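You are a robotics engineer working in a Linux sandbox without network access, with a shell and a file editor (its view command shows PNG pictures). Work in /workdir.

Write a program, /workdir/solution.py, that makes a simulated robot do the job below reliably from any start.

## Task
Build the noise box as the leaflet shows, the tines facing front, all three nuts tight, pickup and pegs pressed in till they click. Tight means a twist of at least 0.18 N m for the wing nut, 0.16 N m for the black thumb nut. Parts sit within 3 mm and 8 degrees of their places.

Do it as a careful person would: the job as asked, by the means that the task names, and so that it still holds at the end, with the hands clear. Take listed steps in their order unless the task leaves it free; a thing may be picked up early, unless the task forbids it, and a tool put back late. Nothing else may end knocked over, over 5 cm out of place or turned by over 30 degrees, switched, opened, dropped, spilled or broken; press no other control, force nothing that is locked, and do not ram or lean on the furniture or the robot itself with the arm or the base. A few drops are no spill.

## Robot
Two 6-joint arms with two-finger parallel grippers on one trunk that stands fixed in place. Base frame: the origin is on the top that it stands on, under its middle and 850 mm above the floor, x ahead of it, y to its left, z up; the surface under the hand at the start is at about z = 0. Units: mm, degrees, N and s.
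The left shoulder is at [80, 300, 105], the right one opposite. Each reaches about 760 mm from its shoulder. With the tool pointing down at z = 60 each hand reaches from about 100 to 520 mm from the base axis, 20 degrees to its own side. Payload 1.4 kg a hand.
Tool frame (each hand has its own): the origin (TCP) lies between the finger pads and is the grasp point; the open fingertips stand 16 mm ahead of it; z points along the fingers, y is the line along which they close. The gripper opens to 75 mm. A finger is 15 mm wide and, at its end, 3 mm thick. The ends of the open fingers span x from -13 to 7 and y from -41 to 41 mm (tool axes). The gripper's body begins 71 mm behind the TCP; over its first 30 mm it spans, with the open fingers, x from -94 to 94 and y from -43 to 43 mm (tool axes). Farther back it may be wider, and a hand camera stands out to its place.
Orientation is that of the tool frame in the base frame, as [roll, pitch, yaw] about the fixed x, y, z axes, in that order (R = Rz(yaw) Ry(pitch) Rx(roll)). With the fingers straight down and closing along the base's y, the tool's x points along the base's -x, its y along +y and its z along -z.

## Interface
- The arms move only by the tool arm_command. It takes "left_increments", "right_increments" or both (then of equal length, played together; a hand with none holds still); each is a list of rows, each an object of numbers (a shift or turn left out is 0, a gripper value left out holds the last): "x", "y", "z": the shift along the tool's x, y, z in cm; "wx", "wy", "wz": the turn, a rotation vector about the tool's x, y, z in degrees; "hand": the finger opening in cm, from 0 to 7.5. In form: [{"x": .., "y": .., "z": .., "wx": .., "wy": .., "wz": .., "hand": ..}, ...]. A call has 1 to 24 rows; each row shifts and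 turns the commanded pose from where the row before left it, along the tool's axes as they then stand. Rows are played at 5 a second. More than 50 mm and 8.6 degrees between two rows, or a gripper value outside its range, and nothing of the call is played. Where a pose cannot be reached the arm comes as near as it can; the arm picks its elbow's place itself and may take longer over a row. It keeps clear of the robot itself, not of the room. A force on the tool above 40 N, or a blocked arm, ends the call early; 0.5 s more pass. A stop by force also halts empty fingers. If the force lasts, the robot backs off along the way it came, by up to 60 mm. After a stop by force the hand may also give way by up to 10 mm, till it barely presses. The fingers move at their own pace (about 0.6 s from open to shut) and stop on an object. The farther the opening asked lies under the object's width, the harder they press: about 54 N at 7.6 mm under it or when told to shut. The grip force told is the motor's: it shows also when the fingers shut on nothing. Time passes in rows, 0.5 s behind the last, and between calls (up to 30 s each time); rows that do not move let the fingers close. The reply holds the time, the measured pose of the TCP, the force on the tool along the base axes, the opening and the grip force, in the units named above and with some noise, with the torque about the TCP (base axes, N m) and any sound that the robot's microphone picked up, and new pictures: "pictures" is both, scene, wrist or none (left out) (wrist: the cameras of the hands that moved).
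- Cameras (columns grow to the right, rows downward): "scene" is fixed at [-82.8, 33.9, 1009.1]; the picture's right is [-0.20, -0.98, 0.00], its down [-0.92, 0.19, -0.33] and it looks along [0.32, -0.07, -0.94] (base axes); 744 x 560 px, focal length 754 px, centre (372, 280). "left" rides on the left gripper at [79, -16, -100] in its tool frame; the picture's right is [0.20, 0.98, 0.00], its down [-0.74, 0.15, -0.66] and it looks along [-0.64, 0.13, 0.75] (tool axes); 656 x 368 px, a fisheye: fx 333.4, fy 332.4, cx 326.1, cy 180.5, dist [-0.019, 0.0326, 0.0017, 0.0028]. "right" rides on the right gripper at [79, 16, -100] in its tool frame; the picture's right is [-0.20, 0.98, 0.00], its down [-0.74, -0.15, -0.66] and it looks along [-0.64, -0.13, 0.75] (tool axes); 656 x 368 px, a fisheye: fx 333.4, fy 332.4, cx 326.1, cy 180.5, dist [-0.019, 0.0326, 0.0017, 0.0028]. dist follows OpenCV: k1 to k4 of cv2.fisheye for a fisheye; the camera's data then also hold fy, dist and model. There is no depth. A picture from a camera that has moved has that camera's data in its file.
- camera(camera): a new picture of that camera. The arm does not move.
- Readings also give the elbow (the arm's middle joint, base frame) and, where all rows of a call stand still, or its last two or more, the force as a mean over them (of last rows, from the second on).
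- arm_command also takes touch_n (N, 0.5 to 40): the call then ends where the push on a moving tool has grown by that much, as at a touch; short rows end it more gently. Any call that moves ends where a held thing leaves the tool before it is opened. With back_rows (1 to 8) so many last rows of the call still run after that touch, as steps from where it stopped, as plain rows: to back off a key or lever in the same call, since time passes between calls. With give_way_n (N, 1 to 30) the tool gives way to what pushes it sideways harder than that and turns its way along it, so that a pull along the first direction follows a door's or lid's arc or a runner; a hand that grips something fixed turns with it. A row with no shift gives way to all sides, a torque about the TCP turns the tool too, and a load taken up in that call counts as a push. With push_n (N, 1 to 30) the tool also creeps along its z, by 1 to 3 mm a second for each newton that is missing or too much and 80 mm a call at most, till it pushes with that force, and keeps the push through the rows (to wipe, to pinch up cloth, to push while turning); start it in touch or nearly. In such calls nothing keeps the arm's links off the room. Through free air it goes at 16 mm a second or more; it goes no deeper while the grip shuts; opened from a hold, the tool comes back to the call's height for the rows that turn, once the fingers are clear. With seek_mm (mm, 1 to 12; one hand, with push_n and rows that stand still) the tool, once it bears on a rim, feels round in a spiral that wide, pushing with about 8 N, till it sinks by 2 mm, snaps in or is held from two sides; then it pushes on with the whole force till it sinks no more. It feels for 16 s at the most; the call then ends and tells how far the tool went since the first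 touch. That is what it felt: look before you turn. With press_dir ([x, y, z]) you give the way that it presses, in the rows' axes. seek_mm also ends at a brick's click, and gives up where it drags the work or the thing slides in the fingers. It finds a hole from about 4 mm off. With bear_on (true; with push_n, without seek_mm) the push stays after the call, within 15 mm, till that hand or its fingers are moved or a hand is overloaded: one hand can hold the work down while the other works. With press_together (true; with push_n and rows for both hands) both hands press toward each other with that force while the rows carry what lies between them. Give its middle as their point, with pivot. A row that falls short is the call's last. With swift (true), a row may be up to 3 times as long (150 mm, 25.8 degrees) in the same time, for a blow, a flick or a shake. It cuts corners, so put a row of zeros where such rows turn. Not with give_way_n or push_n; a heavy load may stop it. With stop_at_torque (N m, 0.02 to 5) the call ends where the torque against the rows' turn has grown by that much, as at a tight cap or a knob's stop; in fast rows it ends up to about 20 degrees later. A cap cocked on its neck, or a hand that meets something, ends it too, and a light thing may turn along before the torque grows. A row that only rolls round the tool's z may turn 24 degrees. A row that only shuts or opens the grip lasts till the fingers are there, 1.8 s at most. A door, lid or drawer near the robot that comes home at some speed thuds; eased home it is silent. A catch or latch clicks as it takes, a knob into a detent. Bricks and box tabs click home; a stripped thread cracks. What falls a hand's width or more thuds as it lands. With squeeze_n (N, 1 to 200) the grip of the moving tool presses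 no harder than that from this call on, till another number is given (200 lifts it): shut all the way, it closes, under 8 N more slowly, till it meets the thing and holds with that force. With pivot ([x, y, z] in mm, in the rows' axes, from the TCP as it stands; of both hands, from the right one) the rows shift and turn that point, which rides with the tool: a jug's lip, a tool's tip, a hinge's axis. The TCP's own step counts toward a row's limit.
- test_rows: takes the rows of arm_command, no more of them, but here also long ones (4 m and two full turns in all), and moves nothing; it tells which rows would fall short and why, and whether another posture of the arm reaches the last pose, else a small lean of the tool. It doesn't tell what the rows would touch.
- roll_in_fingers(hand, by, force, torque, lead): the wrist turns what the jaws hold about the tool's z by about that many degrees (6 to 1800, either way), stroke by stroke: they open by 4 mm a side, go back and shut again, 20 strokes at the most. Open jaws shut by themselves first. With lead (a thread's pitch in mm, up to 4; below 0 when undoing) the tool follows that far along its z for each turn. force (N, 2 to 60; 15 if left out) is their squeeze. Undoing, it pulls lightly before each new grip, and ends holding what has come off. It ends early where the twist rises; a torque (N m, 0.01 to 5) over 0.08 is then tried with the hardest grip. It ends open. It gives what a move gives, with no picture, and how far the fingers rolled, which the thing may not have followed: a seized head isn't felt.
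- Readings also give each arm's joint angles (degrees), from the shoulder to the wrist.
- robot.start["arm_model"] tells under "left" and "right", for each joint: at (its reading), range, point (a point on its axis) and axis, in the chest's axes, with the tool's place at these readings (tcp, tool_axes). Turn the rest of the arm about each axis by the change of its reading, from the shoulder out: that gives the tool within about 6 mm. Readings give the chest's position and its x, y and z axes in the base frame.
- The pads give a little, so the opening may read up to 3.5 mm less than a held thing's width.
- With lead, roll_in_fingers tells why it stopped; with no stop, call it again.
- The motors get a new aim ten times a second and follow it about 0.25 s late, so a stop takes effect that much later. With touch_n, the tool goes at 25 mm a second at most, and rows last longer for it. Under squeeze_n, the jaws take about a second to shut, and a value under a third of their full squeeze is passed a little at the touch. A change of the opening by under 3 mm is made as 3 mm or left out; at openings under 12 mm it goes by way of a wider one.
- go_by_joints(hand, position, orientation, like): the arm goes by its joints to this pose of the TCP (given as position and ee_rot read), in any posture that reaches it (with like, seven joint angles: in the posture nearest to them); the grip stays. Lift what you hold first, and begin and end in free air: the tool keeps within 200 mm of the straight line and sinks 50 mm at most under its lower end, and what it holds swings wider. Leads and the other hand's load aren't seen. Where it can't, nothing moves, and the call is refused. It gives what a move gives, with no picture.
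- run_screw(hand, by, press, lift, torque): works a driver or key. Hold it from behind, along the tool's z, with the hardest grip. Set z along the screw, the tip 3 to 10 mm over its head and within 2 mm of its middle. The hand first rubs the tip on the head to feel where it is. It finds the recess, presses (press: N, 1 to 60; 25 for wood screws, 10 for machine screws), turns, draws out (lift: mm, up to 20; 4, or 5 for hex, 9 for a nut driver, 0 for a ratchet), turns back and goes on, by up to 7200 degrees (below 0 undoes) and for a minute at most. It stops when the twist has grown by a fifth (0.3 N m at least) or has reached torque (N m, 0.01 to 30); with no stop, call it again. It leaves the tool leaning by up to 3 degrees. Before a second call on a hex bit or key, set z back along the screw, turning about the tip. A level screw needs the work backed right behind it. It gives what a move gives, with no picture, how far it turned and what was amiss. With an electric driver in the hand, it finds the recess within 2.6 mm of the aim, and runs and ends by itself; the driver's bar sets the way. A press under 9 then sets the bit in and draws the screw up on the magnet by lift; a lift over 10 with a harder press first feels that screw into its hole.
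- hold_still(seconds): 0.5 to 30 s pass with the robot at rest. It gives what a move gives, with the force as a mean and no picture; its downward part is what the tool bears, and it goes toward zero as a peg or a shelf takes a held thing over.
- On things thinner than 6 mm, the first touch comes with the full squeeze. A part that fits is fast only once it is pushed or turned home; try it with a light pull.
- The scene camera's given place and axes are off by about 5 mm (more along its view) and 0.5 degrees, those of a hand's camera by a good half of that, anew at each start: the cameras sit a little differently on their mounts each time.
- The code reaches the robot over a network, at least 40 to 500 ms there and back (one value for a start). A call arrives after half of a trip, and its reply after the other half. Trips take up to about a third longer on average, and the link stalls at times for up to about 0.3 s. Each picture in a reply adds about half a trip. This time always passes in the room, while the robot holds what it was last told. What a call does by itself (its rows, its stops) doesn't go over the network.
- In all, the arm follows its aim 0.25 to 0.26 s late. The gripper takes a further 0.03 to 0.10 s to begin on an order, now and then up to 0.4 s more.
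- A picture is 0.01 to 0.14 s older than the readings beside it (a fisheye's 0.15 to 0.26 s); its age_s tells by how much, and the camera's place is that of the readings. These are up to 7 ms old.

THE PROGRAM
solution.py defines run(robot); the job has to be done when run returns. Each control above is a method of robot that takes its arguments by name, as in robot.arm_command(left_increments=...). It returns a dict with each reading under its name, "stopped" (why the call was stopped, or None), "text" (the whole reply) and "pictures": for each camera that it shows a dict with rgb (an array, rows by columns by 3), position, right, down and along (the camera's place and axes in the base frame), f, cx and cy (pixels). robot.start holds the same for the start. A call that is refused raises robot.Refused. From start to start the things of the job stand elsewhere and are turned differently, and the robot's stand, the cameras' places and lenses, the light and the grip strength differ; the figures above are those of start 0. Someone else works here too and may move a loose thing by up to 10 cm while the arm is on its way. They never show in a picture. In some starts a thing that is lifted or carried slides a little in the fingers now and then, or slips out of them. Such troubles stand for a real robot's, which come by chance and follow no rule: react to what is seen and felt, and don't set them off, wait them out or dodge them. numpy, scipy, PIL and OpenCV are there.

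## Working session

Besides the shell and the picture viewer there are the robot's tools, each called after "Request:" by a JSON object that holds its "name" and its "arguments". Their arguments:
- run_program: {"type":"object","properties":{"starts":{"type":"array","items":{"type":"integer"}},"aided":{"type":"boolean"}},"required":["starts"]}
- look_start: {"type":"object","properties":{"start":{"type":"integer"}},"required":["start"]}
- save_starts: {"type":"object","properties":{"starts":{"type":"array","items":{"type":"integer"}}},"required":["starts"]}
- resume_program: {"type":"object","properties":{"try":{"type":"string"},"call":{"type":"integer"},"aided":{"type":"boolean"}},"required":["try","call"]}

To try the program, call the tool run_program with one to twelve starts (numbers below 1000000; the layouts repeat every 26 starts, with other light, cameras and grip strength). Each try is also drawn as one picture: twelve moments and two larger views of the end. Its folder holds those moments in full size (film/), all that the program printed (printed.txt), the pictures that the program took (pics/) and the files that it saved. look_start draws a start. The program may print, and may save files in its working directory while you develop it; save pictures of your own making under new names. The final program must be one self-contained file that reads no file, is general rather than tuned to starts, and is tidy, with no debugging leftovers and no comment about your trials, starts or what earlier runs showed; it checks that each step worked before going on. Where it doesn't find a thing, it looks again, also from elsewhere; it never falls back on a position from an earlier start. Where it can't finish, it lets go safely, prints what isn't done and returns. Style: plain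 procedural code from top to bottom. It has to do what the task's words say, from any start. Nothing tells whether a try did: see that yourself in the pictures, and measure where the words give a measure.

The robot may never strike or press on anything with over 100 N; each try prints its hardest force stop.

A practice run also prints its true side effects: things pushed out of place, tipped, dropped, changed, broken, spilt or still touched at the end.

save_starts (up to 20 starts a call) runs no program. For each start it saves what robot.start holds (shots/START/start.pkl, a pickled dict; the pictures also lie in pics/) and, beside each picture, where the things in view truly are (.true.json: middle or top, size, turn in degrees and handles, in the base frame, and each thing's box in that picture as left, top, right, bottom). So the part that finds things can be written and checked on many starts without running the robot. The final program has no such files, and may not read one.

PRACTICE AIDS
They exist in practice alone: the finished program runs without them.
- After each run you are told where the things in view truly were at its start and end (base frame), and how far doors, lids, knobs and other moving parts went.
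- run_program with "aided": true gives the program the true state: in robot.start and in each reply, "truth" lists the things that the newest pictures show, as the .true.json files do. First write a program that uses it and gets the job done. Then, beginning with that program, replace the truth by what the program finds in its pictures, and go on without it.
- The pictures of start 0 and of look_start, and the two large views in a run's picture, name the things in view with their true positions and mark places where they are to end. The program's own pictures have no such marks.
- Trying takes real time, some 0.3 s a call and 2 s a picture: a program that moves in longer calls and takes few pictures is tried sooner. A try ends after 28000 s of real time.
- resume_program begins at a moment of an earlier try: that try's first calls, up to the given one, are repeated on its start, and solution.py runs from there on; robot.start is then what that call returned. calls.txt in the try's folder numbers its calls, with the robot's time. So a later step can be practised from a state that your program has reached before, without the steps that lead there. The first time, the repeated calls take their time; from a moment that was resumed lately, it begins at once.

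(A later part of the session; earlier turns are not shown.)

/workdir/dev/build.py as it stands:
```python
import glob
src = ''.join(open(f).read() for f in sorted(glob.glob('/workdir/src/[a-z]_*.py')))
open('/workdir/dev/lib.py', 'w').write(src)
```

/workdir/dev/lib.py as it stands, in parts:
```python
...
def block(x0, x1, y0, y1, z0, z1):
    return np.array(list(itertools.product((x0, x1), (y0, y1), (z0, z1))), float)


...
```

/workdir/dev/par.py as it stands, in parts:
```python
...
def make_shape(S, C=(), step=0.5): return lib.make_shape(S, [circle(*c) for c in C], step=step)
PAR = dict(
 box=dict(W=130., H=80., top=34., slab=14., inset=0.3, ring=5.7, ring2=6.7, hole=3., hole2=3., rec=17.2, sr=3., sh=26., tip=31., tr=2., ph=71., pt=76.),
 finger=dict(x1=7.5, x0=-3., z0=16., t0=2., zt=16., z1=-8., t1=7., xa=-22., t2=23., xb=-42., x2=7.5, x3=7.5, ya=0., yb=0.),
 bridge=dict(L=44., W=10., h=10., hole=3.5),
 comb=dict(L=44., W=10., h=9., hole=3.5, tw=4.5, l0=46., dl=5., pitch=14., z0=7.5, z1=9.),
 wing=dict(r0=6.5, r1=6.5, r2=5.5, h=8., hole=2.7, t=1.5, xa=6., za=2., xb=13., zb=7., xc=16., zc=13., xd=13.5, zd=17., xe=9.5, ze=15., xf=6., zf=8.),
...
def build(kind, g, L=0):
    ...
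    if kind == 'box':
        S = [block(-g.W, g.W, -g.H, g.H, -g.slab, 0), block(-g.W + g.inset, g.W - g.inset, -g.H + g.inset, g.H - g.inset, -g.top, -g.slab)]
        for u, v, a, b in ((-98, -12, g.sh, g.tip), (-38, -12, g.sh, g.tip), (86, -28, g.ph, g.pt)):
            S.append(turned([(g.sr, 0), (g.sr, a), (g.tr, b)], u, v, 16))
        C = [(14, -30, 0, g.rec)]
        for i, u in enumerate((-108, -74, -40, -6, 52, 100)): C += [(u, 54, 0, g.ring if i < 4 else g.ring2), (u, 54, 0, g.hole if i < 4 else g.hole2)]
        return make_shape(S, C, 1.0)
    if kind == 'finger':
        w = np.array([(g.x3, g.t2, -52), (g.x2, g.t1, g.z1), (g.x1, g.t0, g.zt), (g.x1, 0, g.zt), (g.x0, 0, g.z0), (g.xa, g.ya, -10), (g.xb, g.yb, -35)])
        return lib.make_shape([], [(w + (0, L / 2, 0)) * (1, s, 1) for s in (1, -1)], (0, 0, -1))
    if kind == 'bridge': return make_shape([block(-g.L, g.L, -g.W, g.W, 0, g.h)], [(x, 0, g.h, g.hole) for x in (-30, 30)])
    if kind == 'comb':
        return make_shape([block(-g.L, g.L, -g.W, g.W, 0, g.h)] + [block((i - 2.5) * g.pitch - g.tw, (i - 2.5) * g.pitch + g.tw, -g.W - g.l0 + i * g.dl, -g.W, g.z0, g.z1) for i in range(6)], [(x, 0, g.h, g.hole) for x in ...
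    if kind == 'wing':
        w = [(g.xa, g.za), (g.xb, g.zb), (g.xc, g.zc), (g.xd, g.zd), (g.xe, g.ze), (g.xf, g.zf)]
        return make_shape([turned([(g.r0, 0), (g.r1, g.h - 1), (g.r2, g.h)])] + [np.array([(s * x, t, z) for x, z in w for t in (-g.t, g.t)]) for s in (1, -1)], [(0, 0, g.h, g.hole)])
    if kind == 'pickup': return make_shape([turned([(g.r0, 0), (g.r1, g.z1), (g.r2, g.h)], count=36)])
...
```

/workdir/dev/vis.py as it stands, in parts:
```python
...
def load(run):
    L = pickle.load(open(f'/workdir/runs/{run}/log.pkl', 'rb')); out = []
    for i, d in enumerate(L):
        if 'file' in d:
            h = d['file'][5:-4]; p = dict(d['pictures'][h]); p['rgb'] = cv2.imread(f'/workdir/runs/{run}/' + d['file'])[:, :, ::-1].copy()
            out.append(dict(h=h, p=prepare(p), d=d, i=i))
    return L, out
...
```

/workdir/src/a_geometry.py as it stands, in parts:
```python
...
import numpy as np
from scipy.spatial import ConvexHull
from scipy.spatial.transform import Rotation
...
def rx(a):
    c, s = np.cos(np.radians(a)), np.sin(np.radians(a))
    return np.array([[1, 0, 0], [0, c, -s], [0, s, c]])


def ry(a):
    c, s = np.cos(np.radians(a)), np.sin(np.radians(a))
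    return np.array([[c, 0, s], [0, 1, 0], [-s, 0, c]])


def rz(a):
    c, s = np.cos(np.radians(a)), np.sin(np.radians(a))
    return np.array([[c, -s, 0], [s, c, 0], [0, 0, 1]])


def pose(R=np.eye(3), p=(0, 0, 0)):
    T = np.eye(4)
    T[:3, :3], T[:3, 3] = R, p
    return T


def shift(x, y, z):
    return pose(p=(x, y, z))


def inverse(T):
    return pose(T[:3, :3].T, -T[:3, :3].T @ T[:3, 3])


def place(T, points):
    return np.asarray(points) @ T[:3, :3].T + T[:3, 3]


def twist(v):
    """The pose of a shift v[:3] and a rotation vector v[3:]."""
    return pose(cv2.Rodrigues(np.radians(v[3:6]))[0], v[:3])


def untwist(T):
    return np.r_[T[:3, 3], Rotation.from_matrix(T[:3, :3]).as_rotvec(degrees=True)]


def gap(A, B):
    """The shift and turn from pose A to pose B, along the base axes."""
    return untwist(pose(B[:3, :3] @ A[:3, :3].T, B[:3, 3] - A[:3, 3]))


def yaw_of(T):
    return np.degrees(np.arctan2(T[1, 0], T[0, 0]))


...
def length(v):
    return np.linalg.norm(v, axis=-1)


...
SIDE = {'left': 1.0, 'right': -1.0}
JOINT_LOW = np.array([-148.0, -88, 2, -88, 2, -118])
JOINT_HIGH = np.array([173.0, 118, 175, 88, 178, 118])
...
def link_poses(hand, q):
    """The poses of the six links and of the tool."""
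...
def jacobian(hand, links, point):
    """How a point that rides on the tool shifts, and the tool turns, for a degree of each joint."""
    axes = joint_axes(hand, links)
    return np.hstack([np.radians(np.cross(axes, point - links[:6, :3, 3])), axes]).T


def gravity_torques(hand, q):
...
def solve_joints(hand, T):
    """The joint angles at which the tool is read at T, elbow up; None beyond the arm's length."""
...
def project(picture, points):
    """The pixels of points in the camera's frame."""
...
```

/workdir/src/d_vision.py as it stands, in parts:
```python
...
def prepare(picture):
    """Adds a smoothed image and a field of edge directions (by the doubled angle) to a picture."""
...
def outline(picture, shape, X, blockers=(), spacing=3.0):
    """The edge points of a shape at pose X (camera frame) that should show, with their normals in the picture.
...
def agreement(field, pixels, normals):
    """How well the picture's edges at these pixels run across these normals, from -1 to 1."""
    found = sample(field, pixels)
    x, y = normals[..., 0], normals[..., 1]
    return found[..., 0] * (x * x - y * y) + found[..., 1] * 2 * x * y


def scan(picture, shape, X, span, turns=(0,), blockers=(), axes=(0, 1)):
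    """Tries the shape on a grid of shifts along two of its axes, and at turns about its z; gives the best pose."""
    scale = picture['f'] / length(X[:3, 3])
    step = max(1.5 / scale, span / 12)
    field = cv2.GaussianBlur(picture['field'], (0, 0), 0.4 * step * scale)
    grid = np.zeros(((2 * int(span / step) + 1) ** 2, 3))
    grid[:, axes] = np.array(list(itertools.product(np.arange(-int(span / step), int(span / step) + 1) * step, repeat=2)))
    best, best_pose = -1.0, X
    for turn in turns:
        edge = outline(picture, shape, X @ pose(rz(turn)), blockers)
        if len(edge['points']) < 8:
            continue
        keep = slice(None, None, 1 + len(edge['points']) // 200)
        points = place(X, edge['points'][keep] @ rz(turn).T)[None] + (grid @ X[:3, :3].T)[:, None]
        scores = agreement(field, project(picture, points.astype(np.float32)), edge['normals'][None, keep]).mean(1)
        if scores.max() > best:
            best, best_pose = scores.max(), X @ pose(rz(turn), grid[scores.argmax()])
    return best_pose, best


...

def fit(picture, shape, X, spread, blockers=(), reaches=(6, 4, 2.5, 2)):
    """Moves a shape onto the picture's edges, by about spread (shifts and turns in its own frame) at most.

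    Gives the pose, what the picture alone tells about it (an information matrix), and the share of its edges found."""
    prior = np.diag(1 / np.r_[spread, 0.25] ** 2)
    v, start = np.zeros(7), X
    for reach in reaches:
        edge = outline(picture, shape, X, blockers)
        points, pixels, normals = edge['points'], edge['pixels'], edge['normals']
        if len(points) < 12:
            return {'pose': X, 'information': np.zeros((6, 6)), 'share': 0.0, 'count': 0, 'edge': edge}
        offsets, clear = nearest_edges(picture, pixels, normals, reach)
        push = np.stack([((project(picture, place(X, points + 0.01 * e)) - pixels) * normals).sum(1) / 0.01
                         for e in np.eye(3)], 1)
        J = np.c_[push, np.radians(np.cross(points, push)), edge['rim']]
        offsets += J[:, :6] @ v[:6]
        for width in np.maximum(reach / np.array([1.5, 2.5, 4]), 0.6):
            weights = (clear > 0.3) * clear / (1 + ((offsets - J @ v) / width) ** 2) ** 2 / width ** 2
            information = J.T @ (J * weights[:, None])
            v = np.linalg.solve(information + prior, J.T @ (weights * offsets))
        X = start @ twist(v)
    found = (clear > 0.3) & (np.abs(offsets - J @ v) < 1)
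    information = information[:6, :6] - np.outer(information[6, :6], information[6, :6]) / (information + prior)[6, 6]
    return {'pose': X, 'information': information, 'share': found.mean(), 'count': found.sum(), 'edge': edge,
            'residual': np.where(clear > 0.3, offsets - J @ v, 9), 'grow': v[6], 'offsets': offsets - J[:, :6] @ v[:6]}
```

```bash
cd /workdir/src; python3 - <<'EOF'
s = open('d_vision.py').read()
s = s.replace('''def scan(picture, shape, X, span, turns=(0,), blockers=(), axes=(0, 1)):
    """Tries the shape on a grid of shifts along two of its axes, and at turns about its z; gives the best pose."""
    scale = picture['f'] / length(X[:3, 3])
    step = max(1.5 / scale, span / 12)
    field = cv2.GaussianBlur(picture['field'], (0, 0), 0.4 * step * scale)
    grid = np.zeros(((2 * int(span / step) + 1) ** 2, 3))
    grid[:, axes] = np.array(list(itertools.product(np.arange(-int(span / step), int(span / step) + 1) * step, repeat=2)))
    best, best_pose = -1.0, X
    for turn in turns:
        edge = outline(picture, shape, X @ pose(rz(turn)), blockers)
        if len(edge['points']) < 8:
            continue
        keep = slice(None, None, 1 + len(edge['points']) // 200)
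        points = place(X, edge['points'][keep] @ rz(turn).T)[None] + (grid @ X[:3, :3].T)[:, None]
        scores = agreement(field, project(picture, points.astype(np.float32)), edge['normals'][None, keep]).mean(1)
        if scores.max() > best:
            best, best_pose = scores.max(), X @ pose(rz(turn), grid[scores.argmax()])
    return best_pose, best
''', '''def scan(picture, shape, starts, span, blockers=()):
    """Tries the shape on a grid of shifts along its x and y, around each of some poses; gives the best and its score."""
    scale = picture['f'] / length(starts[0][:3, 3])
    step = max(1.5 / scale, span / 12)
    field = cv2.GaussianBlur(picture['field'], (0, 0), 0.4 * step * scale)
    steps = np.arange(-int(span / step), int(span / step) + 1) * step
    grid = np.array(list(itertools.product(steps, steps, [0])))
    best, best_pose = -1.0, starts[0]
    for X in starts:
        edge = outline(picture, shape, X, blockers)
        if len(edge['points']) < 8:
            continue
        keep = slice(None, None, 1 + len(edge['points']) // 200)
        points = place(X, edge['points'][None, keep] + grid[:, None]).astype(np.float32)
        scores = agreement(field, project(picture, points), edge['normals'][None, keep]).mean(1)
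        if scores.max() > best:
            best, best_pose = scores.max(), X @ shift(*grid[scores.argmax()])
    return best_pose, best
''')
s = s.replace('''def fit(picture, shape, X, spread, blockers=(), reaches=(6, 4, 2.5, 2)):
    """Moves a shape onto the picture's edges, by about spread (shifts and turns in its own frame) at most.
''', '''def fit(picture, shape, X, doubt, blockers=(), reaches=(6, 4, 2.5, 2)):
    """Moves a shape onto the picture's edges, as far as the covariance of its pose (in its own frame) allows.
''').replace('''    prior = np.diag(1 / np.r_[spread, 0.25] ** 2)
''', '''    prior = np.linalg.inv(block_diag(doubt, 0.25 ** 2))
''')
open('d_vision.py', 'w').write(s)
s = open('a_geometry.py').read().replace('from scipy.spatial import', 'from scipy.linalg import block_diag\nfrom scipy.spatial import')
open('a_geometry.py', 'w').write(s)
EOF
cat > e_belief.py <<'EOF'
# ---------------------------------------------------------------- where the hands truly are

# The belief is a Kalman filter. For each arm it holds the joints' offsets, their give under gravity, the camera's
# seat, the lean of the arm's base and a passing error of each joint; then x, y and yaw of the box and of one part.
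ARM_MEAN = np.r_[np.zeros(6), 0.07, 0.07, 1.0, 1.0, np.zeros(14)]
PASSING = np.array([0.06, 0.05, 0.06, 0.08, 0.08, 0.08])
ARM_SPREAD = np.r_[np.full(6, 2.0), 0.1, 0.1, 1.0, 1.0, 2.5, 2.5, 5, 0.35, 0.35, 0.35, 0.5, 0.5, PASSING]
SLOT = {'left': np.arange(24), 'right': np.arange(24, 48), 'box': np.arange(48, 51), 'part': np.arange(51, 54)}
BACKLASH = np.array([0.18, 0.05, 0.02, 0.04, 0.13, 0.07])

belief = {}
arms = {}
session = {}


def true_tool(hand, q=None, mean=None):
    """The tool's true pose at the joint readings q (by default the present ones)."""
    x = (belief['mean'] if mean is None else mean)[SLOT[hand]]
    q = arms[hand]['q'] if q is None else q
    give = np.r_[0, x[6:10], 0] * gravity_torques(hand, q)
    base = shift(60, 300 * SIDE[hand], 0)
    lean = base @ pose(rx(x[16]) @ ry(x[17])) @ inverse(base)
    return lean @ link_poses(hand, q + x[:6] + give + x[18:24] + arms[hand]['slack'])[-1]


def camera_seat(hand, mean=None):
    return arms[hand]['seat'] @ twist((belief['mean'] if mean is None else mean)[SLOT[hand]][10:16])


def true_camera(hand, mean=None):
    return true_tool(hand, None, mean) @ camera_seat(hand, mean)


def landmark(slot, mean=None):
    x, y, yaw = (belief['mean'] if mean is None else mean)[SLOT[slot]]
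    return pose(rz(yaw), (x, y, belief['height'][slot]))


def set_landmark(slot, T, spread):
    """Starts a landmark afresh at pose T."""
    k = SLOT[slot]
    belief['mean'][k], belief['height'][slot] = (T[0, 3], T[1, 3], yaw_of(T)), T[2, 3]
    belief['cov'][k, :], belief['cov'][:, k] = 0, 0
    belief['cov'][k, k] = np.square(spread)


def slopes(predict, mean, indices):
    """A predicted pose, and how it changes (in its own frame) with the belief."""
    X, H = predict(mean), np.zeros((6, len(mean)))
    for k in indices:
        H[:, k] = untwist(inverse(X) @ predict(mean + 0.01 * (np.arange(len(mean)) == k))) / 0.01
    return X, H


def learn(predict, indices, found):
    """Corrects the belief with a pose that was found in a picture."""
    prior, mean = np.linalg.inv(belief['cov']), belief['mean']
    for _ in range(3):
        X, H = slopes(predict, mean, indices)
        pull = H.T @ found['information']
        cov = np.linalg.inv(prior + pull @ H)
        mean = mean + cov @ (pull @ untwist(inverse(X) @ found['pose']) + prior @ (belief['mean'] - mean))
    belief.update(mean=mean, cov=(cov + cov.T) / 2)


def joints_for(hand, T):
    """The joint readings at which the tool truly stands at T; None where the arm does not get there."""
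    aim = T
    for _ in range(3):
        q = solve_joints(hand, aim)
        if q is None:
            return None
        aim = aim @ inverse(true_tool(hand, q)) @ T
    return q if (q > JOINT_LOW + 3).all() and (q < JOINT_HIGH - 3).all() else None


def read_joints(hand, reply):
    T = pose(Rotation.from_euler('xyz', reply[hand + '_ee_rot'], degrees=True).as_matrix(), reply[hand + '_position'])
    q = np.array(reply[hand + '_joint angles'], float)[[0, 1, 3, 4, 5, 6]]
    links = link_poses(hand, q)
    weights = np.repeat([0.3, 0.9], 3)
    J = jacobian(hand, links, links[6, :3, 3]) * weights[:, None]
    return q + np.linalg.solve(J.T @ J + np.eye(6), J.T @ (gap(links[6], T) * weights)), T


def note(reply):
    """Takes over the readings of a reply."""
    for hand, arm in arms.items():
        q = read_joints(hand, reply)[0]
        moved = q - arm['q']
        arm.update(q=q, opening=reply[hand + '_opening'], slack=np.clip(arm['slack'] - moved, -BACKLASH, BACKLASH))
        keep, k = np.exp(-length(moved) / 20), SLOT[hand][18:]
        belief['mean'][k] *= keep
        belief['cov'][k, :] *= keep
        belief['cov'][:, k] *= keep
        belief['cov'][k, k] += (1 - keep ** 2) * PASSING ** 2
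    session['reply'] = reply
    return reply


def given_pose(picture):
    U, _, V = np.linalg.svd(np.array([picture['right'], picture['down'], picture['along']], float).T)
    return pose(U @ V, picture['position'])


def begin(robot):
    session.update(robot=robot)
    belief.update(mean=np.r_[ARM_MEAN, ARM_MEAN, np.zeros(6)], height={'box': 0.0, 'part': 0.0},
                  cov=np.diag(np.r_[ARM_SPREAD, ARM_SPREAD, np.ones(6)] ** 2))
    for hand in SIDE:
        q, T = read_joints(hand, robot.start)
        arms[hand] = {'q': q, 'aim': q, 'slack': np.zeros(6), 'stick': np.zeros((2, 6)), 'load': None,
                      'seat': inverse(T) @ given_pose(robot.start['pictures'][hand])}
    note(robot.start)


EOF
cat > f_motion.py <<'EOF'
# ---------------------------------------------------------------- moving

# The joints stick. A joint rests quietly when its aim lies REST from it; it trails its aim by DRAG while it moves;
# and a pulse of one row moves it by PULSE_GAIN times what the pulse has beyond its threshold.
REST = np.array([0, -0.18, -0.22, -0.07, 0, 0])
DRAG = np.array([0.4, 0.9, 0.9, 1.0, 0.9, 0.8])
THRESHOLD = np.array([0.24, 0.3, 0.7, 0.7, 0.52, 0.45])
PULSE_GAIN = np.array([0.33, 0.55, 0.48, 0.41, 0.34, 0.4])
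STEP_GAIN = np.array([0.75, 0.87, 0.79, 0.56, 0.66, 0.57])
SCATTER = np.array([0.12, 0.18, 0.25, 0.14, 0.08, 0.12])


def resume(hand):
    """Sets the arm's aim to where the arm is, when it is not known after a call that ended early."""
    q = np.clip(arms[hand]['q'] + REST, JOINT_LOW + 1, JOINT_HIGH - 1)
    T = link_poses(hand, q)[-1]
    note(session['robot'].go_by_joints(hand=hand, position=T[:3, 3].tolist(), orientation=Rotation.from_matrix(
        T[:3, :3]).as_euler('xyz', degrees=True).tolist()))
    arms[hand]['aim'] = q


def play(hand, aims, opening=None, **options):
    """Sends the arm's aim through a list of joint angles, one row each. False if that was cut short."""
    rows, last = [], arms[hand]['aim']
    for aim in np.clip(aims, JOINT_LOW + 0.5, JOINT_HIGH - 0.5):
        step = untwist(inverse(link_poses(hand, last)[-1]) @ link_poses(hand, aim)[-1])
        parts = int(max(length(step[:3]) / 45, length(step[3:]) / 8)) + 1
        poses = [link_poses(hand, q)[-1] for q in np.linspace(last, aim, parts + 1)]
        for A, B in zip(poses, poses[1:]):
            step = untwist(inverse(A) @ B) / (10, 10, 10, 1, 1, 1)
            rows.append(dict(zip(('x', 'y', 'z', 'wx', 'wy', 'wz'), step.tolist())))
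        last = aim
    if opening is not None:
        rows[0]['hand'] = float(np.clip(opening, 0, 75)) / 10
    for part in np.array_split(rows, np.ceil(len(rows) / 24)):
        reply = note(session['robot'].arm_command(**{hand + '_increments': list(part)}, **options))
        if reply['stopped'] or 'out of reach' in reply['text']:
            resume(hand)
            return False
    arms[hand]['aim'] = last
    return True


def follow(hand, corners, speed=150, opening=None):
    """Moves through a list of joint angles at an even pace (mm/s), leading each joint by its drag."""
    path = np.array([arms[hand]['q'], *corners])
    tips = np.array([link_poses(hand, q)[-1][:3, 3] for q in path])
    moves = np.diff(path, axis=0)
    spans = np.maximum(length(np.diff(tips, axis=0)), 4.5 * np.abs(moves).max(1)) + 1e-6
    marks = np.r_[0, np.cumsum(spans)]
    count = int(marks[-1] / (speed * 0.2)) + 3
    progress = np.cumsum(np.minimum(np.minimum(np.arange(count) + 1, np.arange(count, 0, -1)), 3))
    stops = progress / progress[-1] * marks[-1]
    aims = np.stack([np.interp(stops, marks, column) for column in path.T], 1) + REST
    ahead = np.stack([np.interp(stops, marks, column) - np.interp(stops - 25, marks, column) for column in path.T], 1)
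    led = aims + DRAG * np.clip(ahead / 0.5, -1, 1)
    return play(hand, [*led, led[-1], led[-1], aims[-1], aims[-1]], opening)


def line_of_joints(hand, A, B):
    """Joint angles along the straight line from pose A to pose B; None if it leaves the arm's reach."""
    step = gap(A, B)
    parts = int(max(length(step[:3]) / 15, length(step[3:]) / 10)) + 1
    path = [joints_for(hand, pose(twist(step * k / parts)[:3, :3] @ A[:3, :3], A[:3, 3] + step[:3] * k / parts))
            for k in range(1, parts + 1)]
    return None if any(q is None for q in path) else path


def glide(hand, T, speed=60, opening=None):
    """Moves the tool straight to pose T."""
    path = line_of_joints(hand, true_tool(hand), T)
    return path is not None and follow(hand, path, speed, opening)


def nudge(hand, wish):
    """Moves the joints by small amounts, with pulses, and learns from it how hard each one sticks."""
    arm = arms[hand]
    start, sign = arm['q'], np.sign(wish)
    wish = wish + np.where(sign == 0, 0, arm['slack'] + sign * BACKLASH)
    side = (sign > 0).astype(int), np.arange(6)
    threshold = THRESHOLD + arm['stick'][side]
    threshold[1] += 0.12 * abs(gravity_torques(hand, start)[1])
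    pulse = sign * (threshold + (1 - STEP_GAIN) * np.minimum(np.abs(wish), 1.5)) / PULSE_GAIN
    aims = [start + REST]
    for group in ((1, 1, 0, 0, 1, 0), (0, 0, 1, 0, 0, 0), (0, 0, 0, 1, 0, 1)):
        if (sign * group).any():
            aims += [aims[-1] + (wish + pulse) * group, aims[-1] + wish * group]
    play(hand, aims + aims[-1:])
    short = sign * (wish - (arm['q'] - start))
    arm['stick'][side] = np.clip(arm['stick'][side] + 0.5 * np.clip(short, -0.3, 0.3), -0.35, 0.6)


def miss(hand, T, point):
    """How far a point of the tool, and the tool's turn, are from where they would be at pose T."""
    return gap(true_tool(hand) @ shift(*point), T @ shift(*point))


def settle(hand, T, tolerance, point=(0, 0, 0), tries=10):
    """Nudges the tool to pose T, till a point of it is within the tolerance (shifts and turns, base axes)."""
    for _ in range(tries):
        error = miss(hand, T, point) / tolerance
        if length(error[:2]) < 1 and np.abs(error[2:]).max() < 1:
            return True
        links = link_poses(hand, arms[hand]['q'])
        J = jacobian(hand, links, place(links[6], point)) / np.array(tolerance)[:, None]
        best, wish = np.inf, None
        for chosen in itertools.product((0, 1), repeat=6):
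            K = J * chosen
            step = np.linalg.solve(K.T @ K + 0.01 * np.eye(6), K.T @ error)
            cost = np.sum((error - K @ step) ** 2) + np.sum((K * SCATTER) ** 2)
            if any(chosen) and cost < best:
                best, wish = cost, step
        if np.abs(wish).max() > 2.5:
            follow(hand, [arms[hand]['q'] + wish], 40)
        else:
            nudge(hand, wish)
    return False


def set_fingers(hand, opening, **options):
    play(hand, [arms[hand]['aim']] * 3, opening, **options)
    return arms[hand]['opening']


def snap(camera):
    return prepare(session['robot'].camera(camera=camera)['pictures'][camera])


EOF
cat > ../dev/rec.py <<'EOF'
import pickle, glob, cv2, numpy as np, time
class Rec:
    """records every call; notes added with .mark()"""
    def __init__(s, robot):
        s.robot = robot; s.start = robot.start; s.Refused = robot.Refused; s.f = open('rec.pkl', 'wb'); s.n = 0; s.put('start', {}, robot.start)
    def put(s, name, kw, r):
        d = {k: v for k, v in r.items() if k != 'pictures'}
        d['pictures'] = {c: {k: v for k, v in p.items() if k != 'rgb'} for c, p in (r.get('pictures') or {}).items()}
        pickle.dump((name, kw, d), s.f); s.f.flush()
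    def mark(s, tag, **kw): pickle.dump(('mark', dict(kw, tag=tag), {'pictures': {}}), s.f); s.f.flush()
    def __getattr__(s, name):
        def call(**kw):
            try: r = getattr(s.robot, name)(**kw)
            except s.Refused as e:
                print('REFUSED', name, e); pickle.dump((name, kw, {'refused': str(e), 'pictures': {}}), s.f); s.f.flush(); raise
            s.n += 1; s.put(name, kw, r)
            if r.get('stopped') or 'out of reach' in r.get('text', ''): print('  !! call', s.n, name, r.get('stopped'), [l for l in r['text'].split('\n') if 'reach' in l][:1])
            return r
        return call
def records(run, lazy=False):
    run = glob.glob(f'/workdir/runs/{run}*')[0]; out = []; f = open(run + '/rec.pkl', 'rb')
    files = {c: sorted(glob.glob(f'{run}/pics/*_{c}.png'), key=lambda x: int(x.split('/')[-1].split('_')[0])) for c in ('left', 'right', 'scene')}
    while True:
        try: name, kw, d = pickle.load(f)
        except Exception: break
        for c, p in d['pictures'].items(): p['file'] = files[c].pop(0) if files[c] else None
        out.append((name, kw, d))
    return out
def full(d):
    d = dict(d); d['pictures'] = {c: dict(p, rgb=cv2.imread(p['file'])[:, :, ::-1].copy()) for c, p in d['pictures'].items()}
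    return d
class End(BaseException): pass
class Replay:
    class Refused(Exception): pass
    def __init__(s, run):
        s.R = [r for r in records(run) if r[0] != 'mark']; s.start = full(s.R[0][2]); s.n = 0
    def mark(s, *a, **k): pass
    def __getattr__(s, name):
        def call(**kw):
            s.n += 1
            if s.n >= len(s.R) or s.R[s.n][0] != name: raise End(f'{s.n} wanted {name}')
            if 'refused' in s.R[s.n][2]: raise s.Refused(s.R[s.n][2]['refused'])
            return full(s.R[s.n][2])
        return call
EOF
cd ../dev; python3 build.py; python3 - <<'EOF'
s = open('par.py').read()
s = s.replace("finger=dict(x1=7.5, x0=-3., z0=16., t0=2., zt=16., z1=-8., t1=7., xa=-22., t2=23., xb=-42., x2=7.5, x3=7.5, ya=0., yb=0.)", "finger=dict(x1=6.9, x0=-4.9, z0=15.9, t0=2.8, zt=16., z1=-11.4, t1=7.4, xa=-23.7, t2=22.9, xb=-46.3, x2=7.35, x3=7.1, ya=0.4, yb=2.1)").replace('-52), (g.x2', '-47.85), (g.x2').replace('g.ya, -10)', 'g.ya, -5.85)').replace('g.yb, -35)', 'g.yb, -30.85)')
s += '''
def gripper(opening):
    S = []
    for s in (1, -1):
        for c in ([(7, 0, 16), (-5, 0, 16), (7, 3, 16), (-5, 3, 16), (7.4, 0, -11), (7.4, 7.4, -11), (-28, 0, -11), (-28, 6, -11)],
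                  [(7.4, 0, -11), (7.4, 7.4, -11), (-28, 0, -11), (-28, 6, -11), (7.4, 0, -71), (7.4, 26, -55), (7.4, 26, -71), (-85, 0, -71), (-85, 20, -71)]):
            S.append((np.array(c, float) + (0, opening / 2, 0)) * (1, s, 1))
    return lib.make_shape(S + [block(-94, -5, -60, 60, -101, -68)], step=50)
'''
open('par.py', 'w').write(s)
EOF
cat > exp1.py <<'EOF'
from par import *
from rec import Rec
np.set_printoptions(precision=2, suppress=True, linewidth=200)
def tool(p, head=0, tilt=0): return pose(rz(head) @ ry(180 - tilt), p)
def azim(h, p): return np.degrees(np.arctan2(p[1] - 300 * SIDE[h], p[0] - 60))
BOX = build('box', PAR['box'])
def see_fingers(h, pic):
    S = build('finger', PAR['finger'], arms[h]['opening']); pred = lambda m: inverse(camera_seat(h, m)); X, H = slopes(pred, belief['mean'], SLOT[h][10:16])
    X, sc = scan(pic, S, [shift(0, 0, d) @ X for d in (-8, -4, 0, 4, 8)], 7); F = fit(pic, S, X, H @ belief['cov'] @ H.T + np.diag([1, 1, 1, .1, .1, .1]) ** 2)
    if F['share'] > .6: learn(pred, SLOT[h][10:16], F)
    return F
def see_box(h, pic, verbose=True):
    pred = lambda m: inverse(true_camera(h, m)) @ landmark('box', m); idx = np.r_[SLOT[h], SLOT['box']]
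    X0, H = slopes(pred, belief['mean'], idx); C = H @ belief['cov'] @ H.T; bl = [(gripper(arms[h]['opening']), inverse(camera_seat(h)))]
    sd = np.sqrt(np.diag(C)); X = X0
    if sd[:3].max() > 2.5:
        zs = (-15, 0, 15) if sd[2] > 6 else (0,)
        X, sc = scan(pic, BOX, [X0 @ pose(rz(t), (0, 0, z)) for t in np.arange(-2, 3) * min(sd[5], 2.5) for z in zs], min(3 * sd[:2].max(), 40), bl)
    F = fit(pic, BOX, X, 4 * C + np.diag([.5, .5, .5, .2, .2, .2]) ** 2, bl, (12, 9, 6, 4, 2.5, 2) if sd[:3].max() > 2.5 else (6, 4, 2.5, 2)); T0 = true_tool(h); B0 = landmark('box')
    if F['share'] > .45: learn(pred, idx, F)
    F['inn'] = gap(T0, B0 @ inverse(landmark('box')) @ true_tool(h))
    if verbose: print('  box', h, round(F['share'], 2), F['count'], 'sd', sd, 'tool moved', F['inn'])
    return F
def run(robot):
    R = Rec(robot); begin(R); rng = np.random.default_rng(1)
    t = robot.start['truth'][0]; set_landmark('box', pose(rz(t['yaw']), t['centre'][:2] + [34]), (4, 4, 1.5))
    for h, s in SIDE.items():
        resume(h); home = joints_for(h, tool((330, 290 * s, 190), 0, 18)); follow(h, [home])
        B = landmark('box')
        def go(p, dh, tilt):
            while joints_for(h, tool(p, azim(h, p) + dh, tilt)) is None and tilt < 50: tilt += 3
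            T = tool(p, azim(h, p) + dh, tilt); follow(h, [joints_for(h, T)]); R.mark('far', h=h, T=T); print('far miss', miss(h, T, (0, 0, 0))); return T
        go(place(B, (-40 * s, 30, 190)), 0, 15); pic = snap(h); print(see_fingers(h, pic)['share']); see_box(h, pic)
        set_fingers(h, 50); pic = snap(h); print(see_fingers(h, pic)['share']); see_box(h, pic); set_fingers(h, 75)
        for k in range(6):
            go(place(B, (-50 * s + rng.uniform(-60, 60), rng.uniform(-30, 70), rng.uniform(130, 190))), rng.uniform(-50, 50), rng.uniform(0, 20)); see_box(h, snap(h))
        for k in range(5):
            T = go(place(B, (-50 * s + rng.uniform(-50, 40), rng.uniform(-20, 50), rng.uniform(115, 125))), rng.uniform(-40, 40), 0); see_box(h, snap(h))
            for j in range(3):
                n = R.n; ok = settle(h, T, (.4, .4, .8, 1.2, 1.2, 1.2)); R.mark('fine', h=h, T=T); print('settle', ok, R.n - n, miss(h, T, (0, 0, 0))); see_box(h, snap(h))
                T = shift(*rng.uniform(-2, 2, 2), -2) @ T
        print(h, arms[h]['stick'], belief['mean'][SLOT[h]]); follow(h, [joints_for(h, shift(0, 0, 30) @ true_tool(h) @ pose(ry(-10))), home])
EOF
cat > ../solution.py <<'EOF'
import sys; sys.path.insert(0, '/workdir/dev')
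from exp1 import run
EOF
```

```text
(no output)
```

Request:
{"name": "run_program", "arguments": {"starts": [5,7], "aided": true}}

```text
start 5: the program ran to its end; ended at 424 s after 275 calls; force stops 0; side effects: none; picture: runs/012_start5/film.png
truly, at the start (base frame, mm): noise box body middle [260.0, -25.0, 55.0], turned -90.0 degrees; walnut bridge middle [389.0, -339.0, 5.0], turned -77.0 degrees; tine comb middle [426.0, 91.0, 5.0], turned -65.0 degrees; long black sleeve middle [357.0, -197.0, 15.0], turned -126.0 degrees; large bell middle [162.0, -258.0, 12.0], turned -89.0 degrees; short white sleeve middle [394.0, -202.0, 11.0], turned -96.0 degrees; small bell middle [501.0, -238.0, 10.0], turned -74.0 degrees; wing nut middle [391.0, -5.0, 9.0], turned -30.0 degrees; wing nut middle [430.0, -99.0, 9.0], turned 39.0 degrees; orange pickup middle [430.0, -155.0, 11.0], turned -92.0 degrees; black thumb nut middle [280.0, -258.0, 5.0], turned -59.0 degrees; short spring peg middle [231.0, 157.0, 36.0], turned -79.0 degrees; long spring peg middle [266.0, 209.0, 50.0], turned -79.0 degrees; red tone peg middle [179.0, 192.0, 35.0], turned -79.0 degrees; yellow tone peg middle [274.0, 166.0, 43.0], turned -79.0 degrees; green tone peg middle [188.0, 149.0, 51.0], turned -79.0 degrees
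truly, at the end (base frame, mm): noise box body middle [260.0, -25.0, 55.0], turned -90.0 degrees; walnut bridge middle [389.0, -339.0, 5.0], turned -77.0 degrees; tine comb middle [426.0, 91.0, 5.0], turned -65.0 degrees; long black sleeve middle [357.0, -197.0, 15.0], turned -126.0 degrees; large bell middle [162.0, -258.0, 12.0], turned -89.0 degrees; short white sleeve middle [394.0, -202.0, 11.0], turned -96.0 degrees; small bell middle [501.0, -238.0, 10.0], turned -74.0 degrees; wing nut middle [391.0, -5.0, 9.0], turned -30.0 degrees; wing nut middle [430.0, -99.0, 9.0], turned 39.0 degrees; orange pickup middle [430.0, -155.0, 11.0], turned -92.0 degrees; black thumb nut middle [280.0, -258.0, 5.0], turned -59.0 degrees; short spring peg middle [231.0, 157.0, 36.0], turned -79.0 degrees; long spring peg middle [266.0, 209.0, 50.0], turned -79.0 degrees; red tone peg middle [179.0, 192.0, 35.0], turned -79.0 degrees; yellow tone peg middle [274.0, 166.0, 43.0], turned -79.0 degrees; green tone peg middle [188.0, 149.0, 51.0], turned -79.0 degrees
.26 0.27 0.21 0.07 0.06 0.06] tool moved [ 0.1  -0.39 -0.17 -0.1  -0.01  0.03]
settle False 10 [ 0.1   0.03 -0.98  0.46  0.58  0.02]
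  box right 0.87 317 sd [0.24 0.25 0.19 0.06 0.06 0.05] tool moved [-0.04  0.28 -0.07  0.03  0.02  0.  ]
settle True 2 [ 0.13  0.14 -0.25  1.18 -0.27 -0.22]
  box right 0.86 317 sd [0.2  0.21 0.16 0.05 0.05 0.05] tool moved [-0.23 -0.23 -0.28 -0.11  0.07  0.09]
far miss [-2.03 -0.27 -0.91 -0.45  0.92  0.38]
  box right 0.89 301 sd [0.61 0.61 0.41 0.11 0.11 0.1 ] tool moved [-0.32  0.45 -0.16  0.03  0.01  0.1 ]
settle True 2 [ 0.09  0.13 -0.79 -0.26  0.42  0.22]
  box right 0.88 300 sd [0.18 0.16 0.19 0.05 0.04 0.04] tool moved [-0.37  0.16 -0.08  0.04  0.09 -0.02]
settle True 2 [ 0.27  0.16 -0.02 -0.03  0.17 -0.37]
  box right 0.88 298 sd [0.2  0.19 0.18 0.05 0.05 0.04] tool moved [ 0.18  0.15  0.03  0.04 -0.05  0.05]
settle True 4 [ 0.08 -0.06 -0.76 -0.35  0.09 -0.38]
  box right 0.88 299 sd [0.31 0.31 0.23 0.06 0.06 0.06] tool moved [-0.17  0.1  -0.06  0.02  0.04 -0.02]
far miss [ 6.09  0.69 -3.44 -0.73 -0.03 -0.6 ]
  box right 0.85 318 sd [0.63 0.63 0.42 0.11 0.11 0.11] tool moved [ 0.84 -0.34  0.33 -0.06 -0.18 -0.  ]
settle True 2 [-0.2  -0.35  0.26 -0.32  1.2  -1.12]
  box right 0.86 318 sd [0.32 0.32 0.23 0.07 0.06 0.06] tool moved [-0.54  0.59 -0.35  0.06  0.11  0.1 ]
settle False 10 [ 0.11  0.23 -0.47  0.01  1.4   0.56]
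  box right 0.88 326 sd [0.31 0.31 0.22 0.07 0.06 0.06] tool moved [ 0.77 -0.55  0.2  -0.04 -0.12 -0.12]
settle False 10 [ 0.54  0.49 -0.01  0.04  0.82  1.26]
  box right 0.87 332 sd [0.37 0.37 0.25 0.07 0.07 0.07] tool moved [ 0.51 -0.26  0.15 -0.04 -0.1  -0.02]
far miss [ 0.75 -2.51  2.25  0.26  0.58 -0.13]
  box right 0.79 360 sd [0.64 0.69 0.43 0.12 0.12 0.11] tool moved [ 0.74  0.74 -0.15  0.11 -0.1  -0.02]
settle True 3 [ 0.02 -0.25 -0.23 -0.38  0.33  0.52]
  box right 0.81 364 sd [0.33 0.34 0.26 0.07 0.07 0.06] tool moved [ 0.21 -0.91 -0.   -0.12  0.04 -0.21]
settle True 5 [-0.22 -0.   -0.75 -0.6  -0.39  0.57]
  box right 0.79 363 sd [0.27 0.28 0.22 0.06 0.06 0.05] tool moved [-0.03  0.03 -0.03  0.01  0.03 -0.06]
settle False 10 [ 0.32  0.36 -0.26 -0.23 -1.27 -0.08]
  box right 0.8 379 sd [0.38 0.4  0.28 0.07 0.07 0.07] tool moved [ 0.39 -0.22 -0.36 -0.13 -0.03  0.04]
right [[ 0.05 -0.32  0.   -0.02  0.17  0.11]
 [ 0.    0.6   0.    0.17  0.19 -0.15]] [-0.26 -0.65  2.72 -1.53  1.38 -0.59  0.08  0.08  1.17 -0.1  -3.15 -1.36  1.95 -0.05  0.29 -0.11  0.17 -0.57 -0.1   0.09  0.01 -0.03  0.12  0.04]

start 7: the program ran to its end; ended at 430 s after 265 calls; force stops 0; side effects: none; picture: runs/012_start7/film.png
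truly, at the start (base frame, mm): noise box body middle [197.0, -7.0, 55.0], turned -74.0 degrees; walnut bridge middle [348.0, -293.0, 5.0], turned -89.0 degrees; tine comb middle [392.0, 127.0, 5.0], turned -92.0 degrees; long black sleeve middle [215.0, -191.0, 15.0], turned -107.0 degrees; large bell middle [195.0, -314.0, 12.0], turned -93.0 degrees; short white sleeve middle [201.0, -231.0, 11.0], turned -113.0 degrees; small bell middle [284.0, -350.0, 10.0], turned -115.0 degrees; wing nut middle [387.0, -11.0, 9.0], turned 15.0 degrees; wing nut middle [380.0, -104.0, 9.0], turned -18.0 degrees; orange pickup middle [392.0, -161.0, 11.0], turned -81.0 degrees; black thumb nut middle [297.0, -251.0, 5.0], turned -84.0 degrees; short spring peg middle [305.0, 227.0, 36.0], turned -89.0 degrees; long spring peg middle [348.0, 272.0, 50.0], turned -89.0 degrees; red tone peg middle [260.0, 270.0, 35.0], turned -89.0 degrees; yellow tone peg middle [349.0, 228.0, 43.0], turned -89.0 degrees; green tone peg middle [261.0, 226.0, 51.0], turned -89.0 degrees
truly, at the end (base frame, mm): noise box body middle [197.0, -7.0, 55.0], turned -74.0 degrees; walnut bridge middle [348.0, -293.0, 5.0], turned -89.0 degrees; tine comb middle [392.0, 127.0, 5.0], turned -92.0 degrees; long black sleeve middle [215.0, -191.0, 15.0], turned -107.0 degrees; large bell middle [195.0, -314.0, 12.0], turned -93.0 degrees; short white sleeve middle [201.0, -231.0, 11.0], turned -113.0 degrees; small bell middle [284.0, -350.0, 10.0], turned -115.0 degrees; wing nut middle [387.0, -11.0, 9.0], turned 15.0 degrees; wing nut middle [380.0, -104.0, 9.0], turned -18.0 degrees; orange pickup middle [392.0, -161.0, 11.0], turned -81.0 degrees; black thumb nut middle [297.0, -251.0, 5.0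], turned -84.0 degrees; short spring peg middle [305.0, 227.0, 36.0], turned -89.0 degrees; long spring peg middle [348.0, 272.0, 50.0], turned -89.0 degrees; red tone peg middle [260.0, 270.0, 35.0], turned -89.0 degrees; yellow tone peg middle [349.0, 228.0, 43.0], turned -89.0 degrees; green tone peg middle [261.0, 226.0, 51.0], turned -89.0 degrees
 0.29 0.22 0.07 0.07 0.06] tool moved [-0.09  0.09  0.11  0.01  0.    0.02]
settle True 5 [ 0.22  0.32 -0.47  0.75 -0.89  0.69]
  box right 0.88 315 sd [0.32 0.36 0.24 0.08 0.07 0.07] tool moved [ 0.14 -0.12 -0.06 -0.07 -0.04  0.06]
settle False 10 [-0.03  0.44 -0.94  1.27 -1.77  0.37]
  box right 0.88 319 sd [0.3  0.34 0.23 0.07 0.07 0.06] tool moved [-0.43  0.47  0.03  0.09  0.09  0.05]
far miss [-2.27  3.91  5.42  1.44 -0.98  1.03]
  box right 0.9 338 sd [0.6  0.62 0.39 0.11 0.11 0.11] tool moved [-0.44  0.19 -0.09  0.    0.07  0.06]
settle False 10 [-0.09 -0.22  0.15 -0.81 -1.27  0.27]
  box right 0.88 303 sd [0.36 0.37 0.26 0.07 0.07 0.07] tool moved [ 1.13 -0.25 -0.01 -0.04 -0.21 -0.08]
settle False 10 [ 0.04  0.44 -0.66 -0.83 -1.5  -0.53]
  box right 0.9 311 sd [0.28 0.29 0.22 0.06 0.06 0.06] tool moved [-0.5   0.23 -0.    0.06  0.11 -0.02]
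settle False 10 [-0.23 -0.09  0.11 -0.88 -1.68  0.6 ]
  box right 0.88 311 sd [0.33 0.34 0.24 0.07 0.06 0.06] tool moved [ 0.51 -0.12 -0.09 -0.02 -0.08 -0.07]
far miss [-0.06 -0.57 -2.78 -1.17  0.32 -0.48]
  box right 0.87 345 sd [0.62 0.64 0.41 0.12 0.11 0.11] tool moved [ 1.07 -0.7   0.14 -0.14 -0.19 -0.06]
settle False 10 [-0.19  0.06 -0.91 -0.69 -0.07  0.43]
  box right 0.87 354 sd [0.29 0.31 0.22 0.07 0.06 0.06] tool moved [-0.43  0.17 -0.08  0.05  0.1   0.07]
settle True 2 [ 0.02  0.37 -0.46 -0.4  -0.4   0.97]
  box right 0.88 363 sd [0.18 0.19 0.15 0.05 0.05 0.05] tool moved [-0.01 -0.02 -0.1  -0.    0.04 -0.04]
settle False 10 [ 0.03  0.09  0.42 -0.5  -1.28  0.25]
  box right 0.87 360 sd [0.33 0.34 0.22 0.07 0.07 0.06] tool moved [ 0.38 -0.19  0.15 -0.02 -0.06  0.02]
far miss [-0.26 -2.89  1.16 -0.36  0.22  0.13]
  box right 0.81 377 sd [0.61 0.7  0.42 0.12 0.11 0.11] tool moved [ 0.2   0.59 -0.18  0.06 -0.02 -0.01]
settle True 2 [-0.04 -0.19  0.63  0.5   0.29  0.15]
  box right 0.76 359 sd [0.19 0.2  0.19 0.05 0.05 0.04] tool moved [-0.04 -0.16 -0.07 -0.07  0.02 -0.01]
settle True 6 [ 0.05  0.03 -0.63  0.24 -0.47 -0.16]
  box right 0.76 359 sd [0.26 0.28 0.21 0.06 0.05 0.05] tool moved [-0.33  0.38 -0.18  0.03  0.07  0.04]
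settle True 2 [-0.21 -0.28  0.14  0.94 -1.04  0.66]
  box right 0.76 364 sd [0.2  0.22 0.18 0.05 0.05 0.04] tool moved [ 0.02  0.12 -0.09  0.01  0.02 -0.09]
right [[ 0.   -0.11  0.   -0.03 -0.07 -0.04]
 [ 0.    0.59  0.    0.41 -0.04  0.28]] [ 0.83 -0.83  2.27 -2.45  0.81 -1.23  0.07  0.08  1.15 -1.12  0.76  4.33 -0.12  0.03  0.29  0.23 -0.15 -0.4   0.04  0.1  -0.01 -0.06 -0.09  0.08]
```

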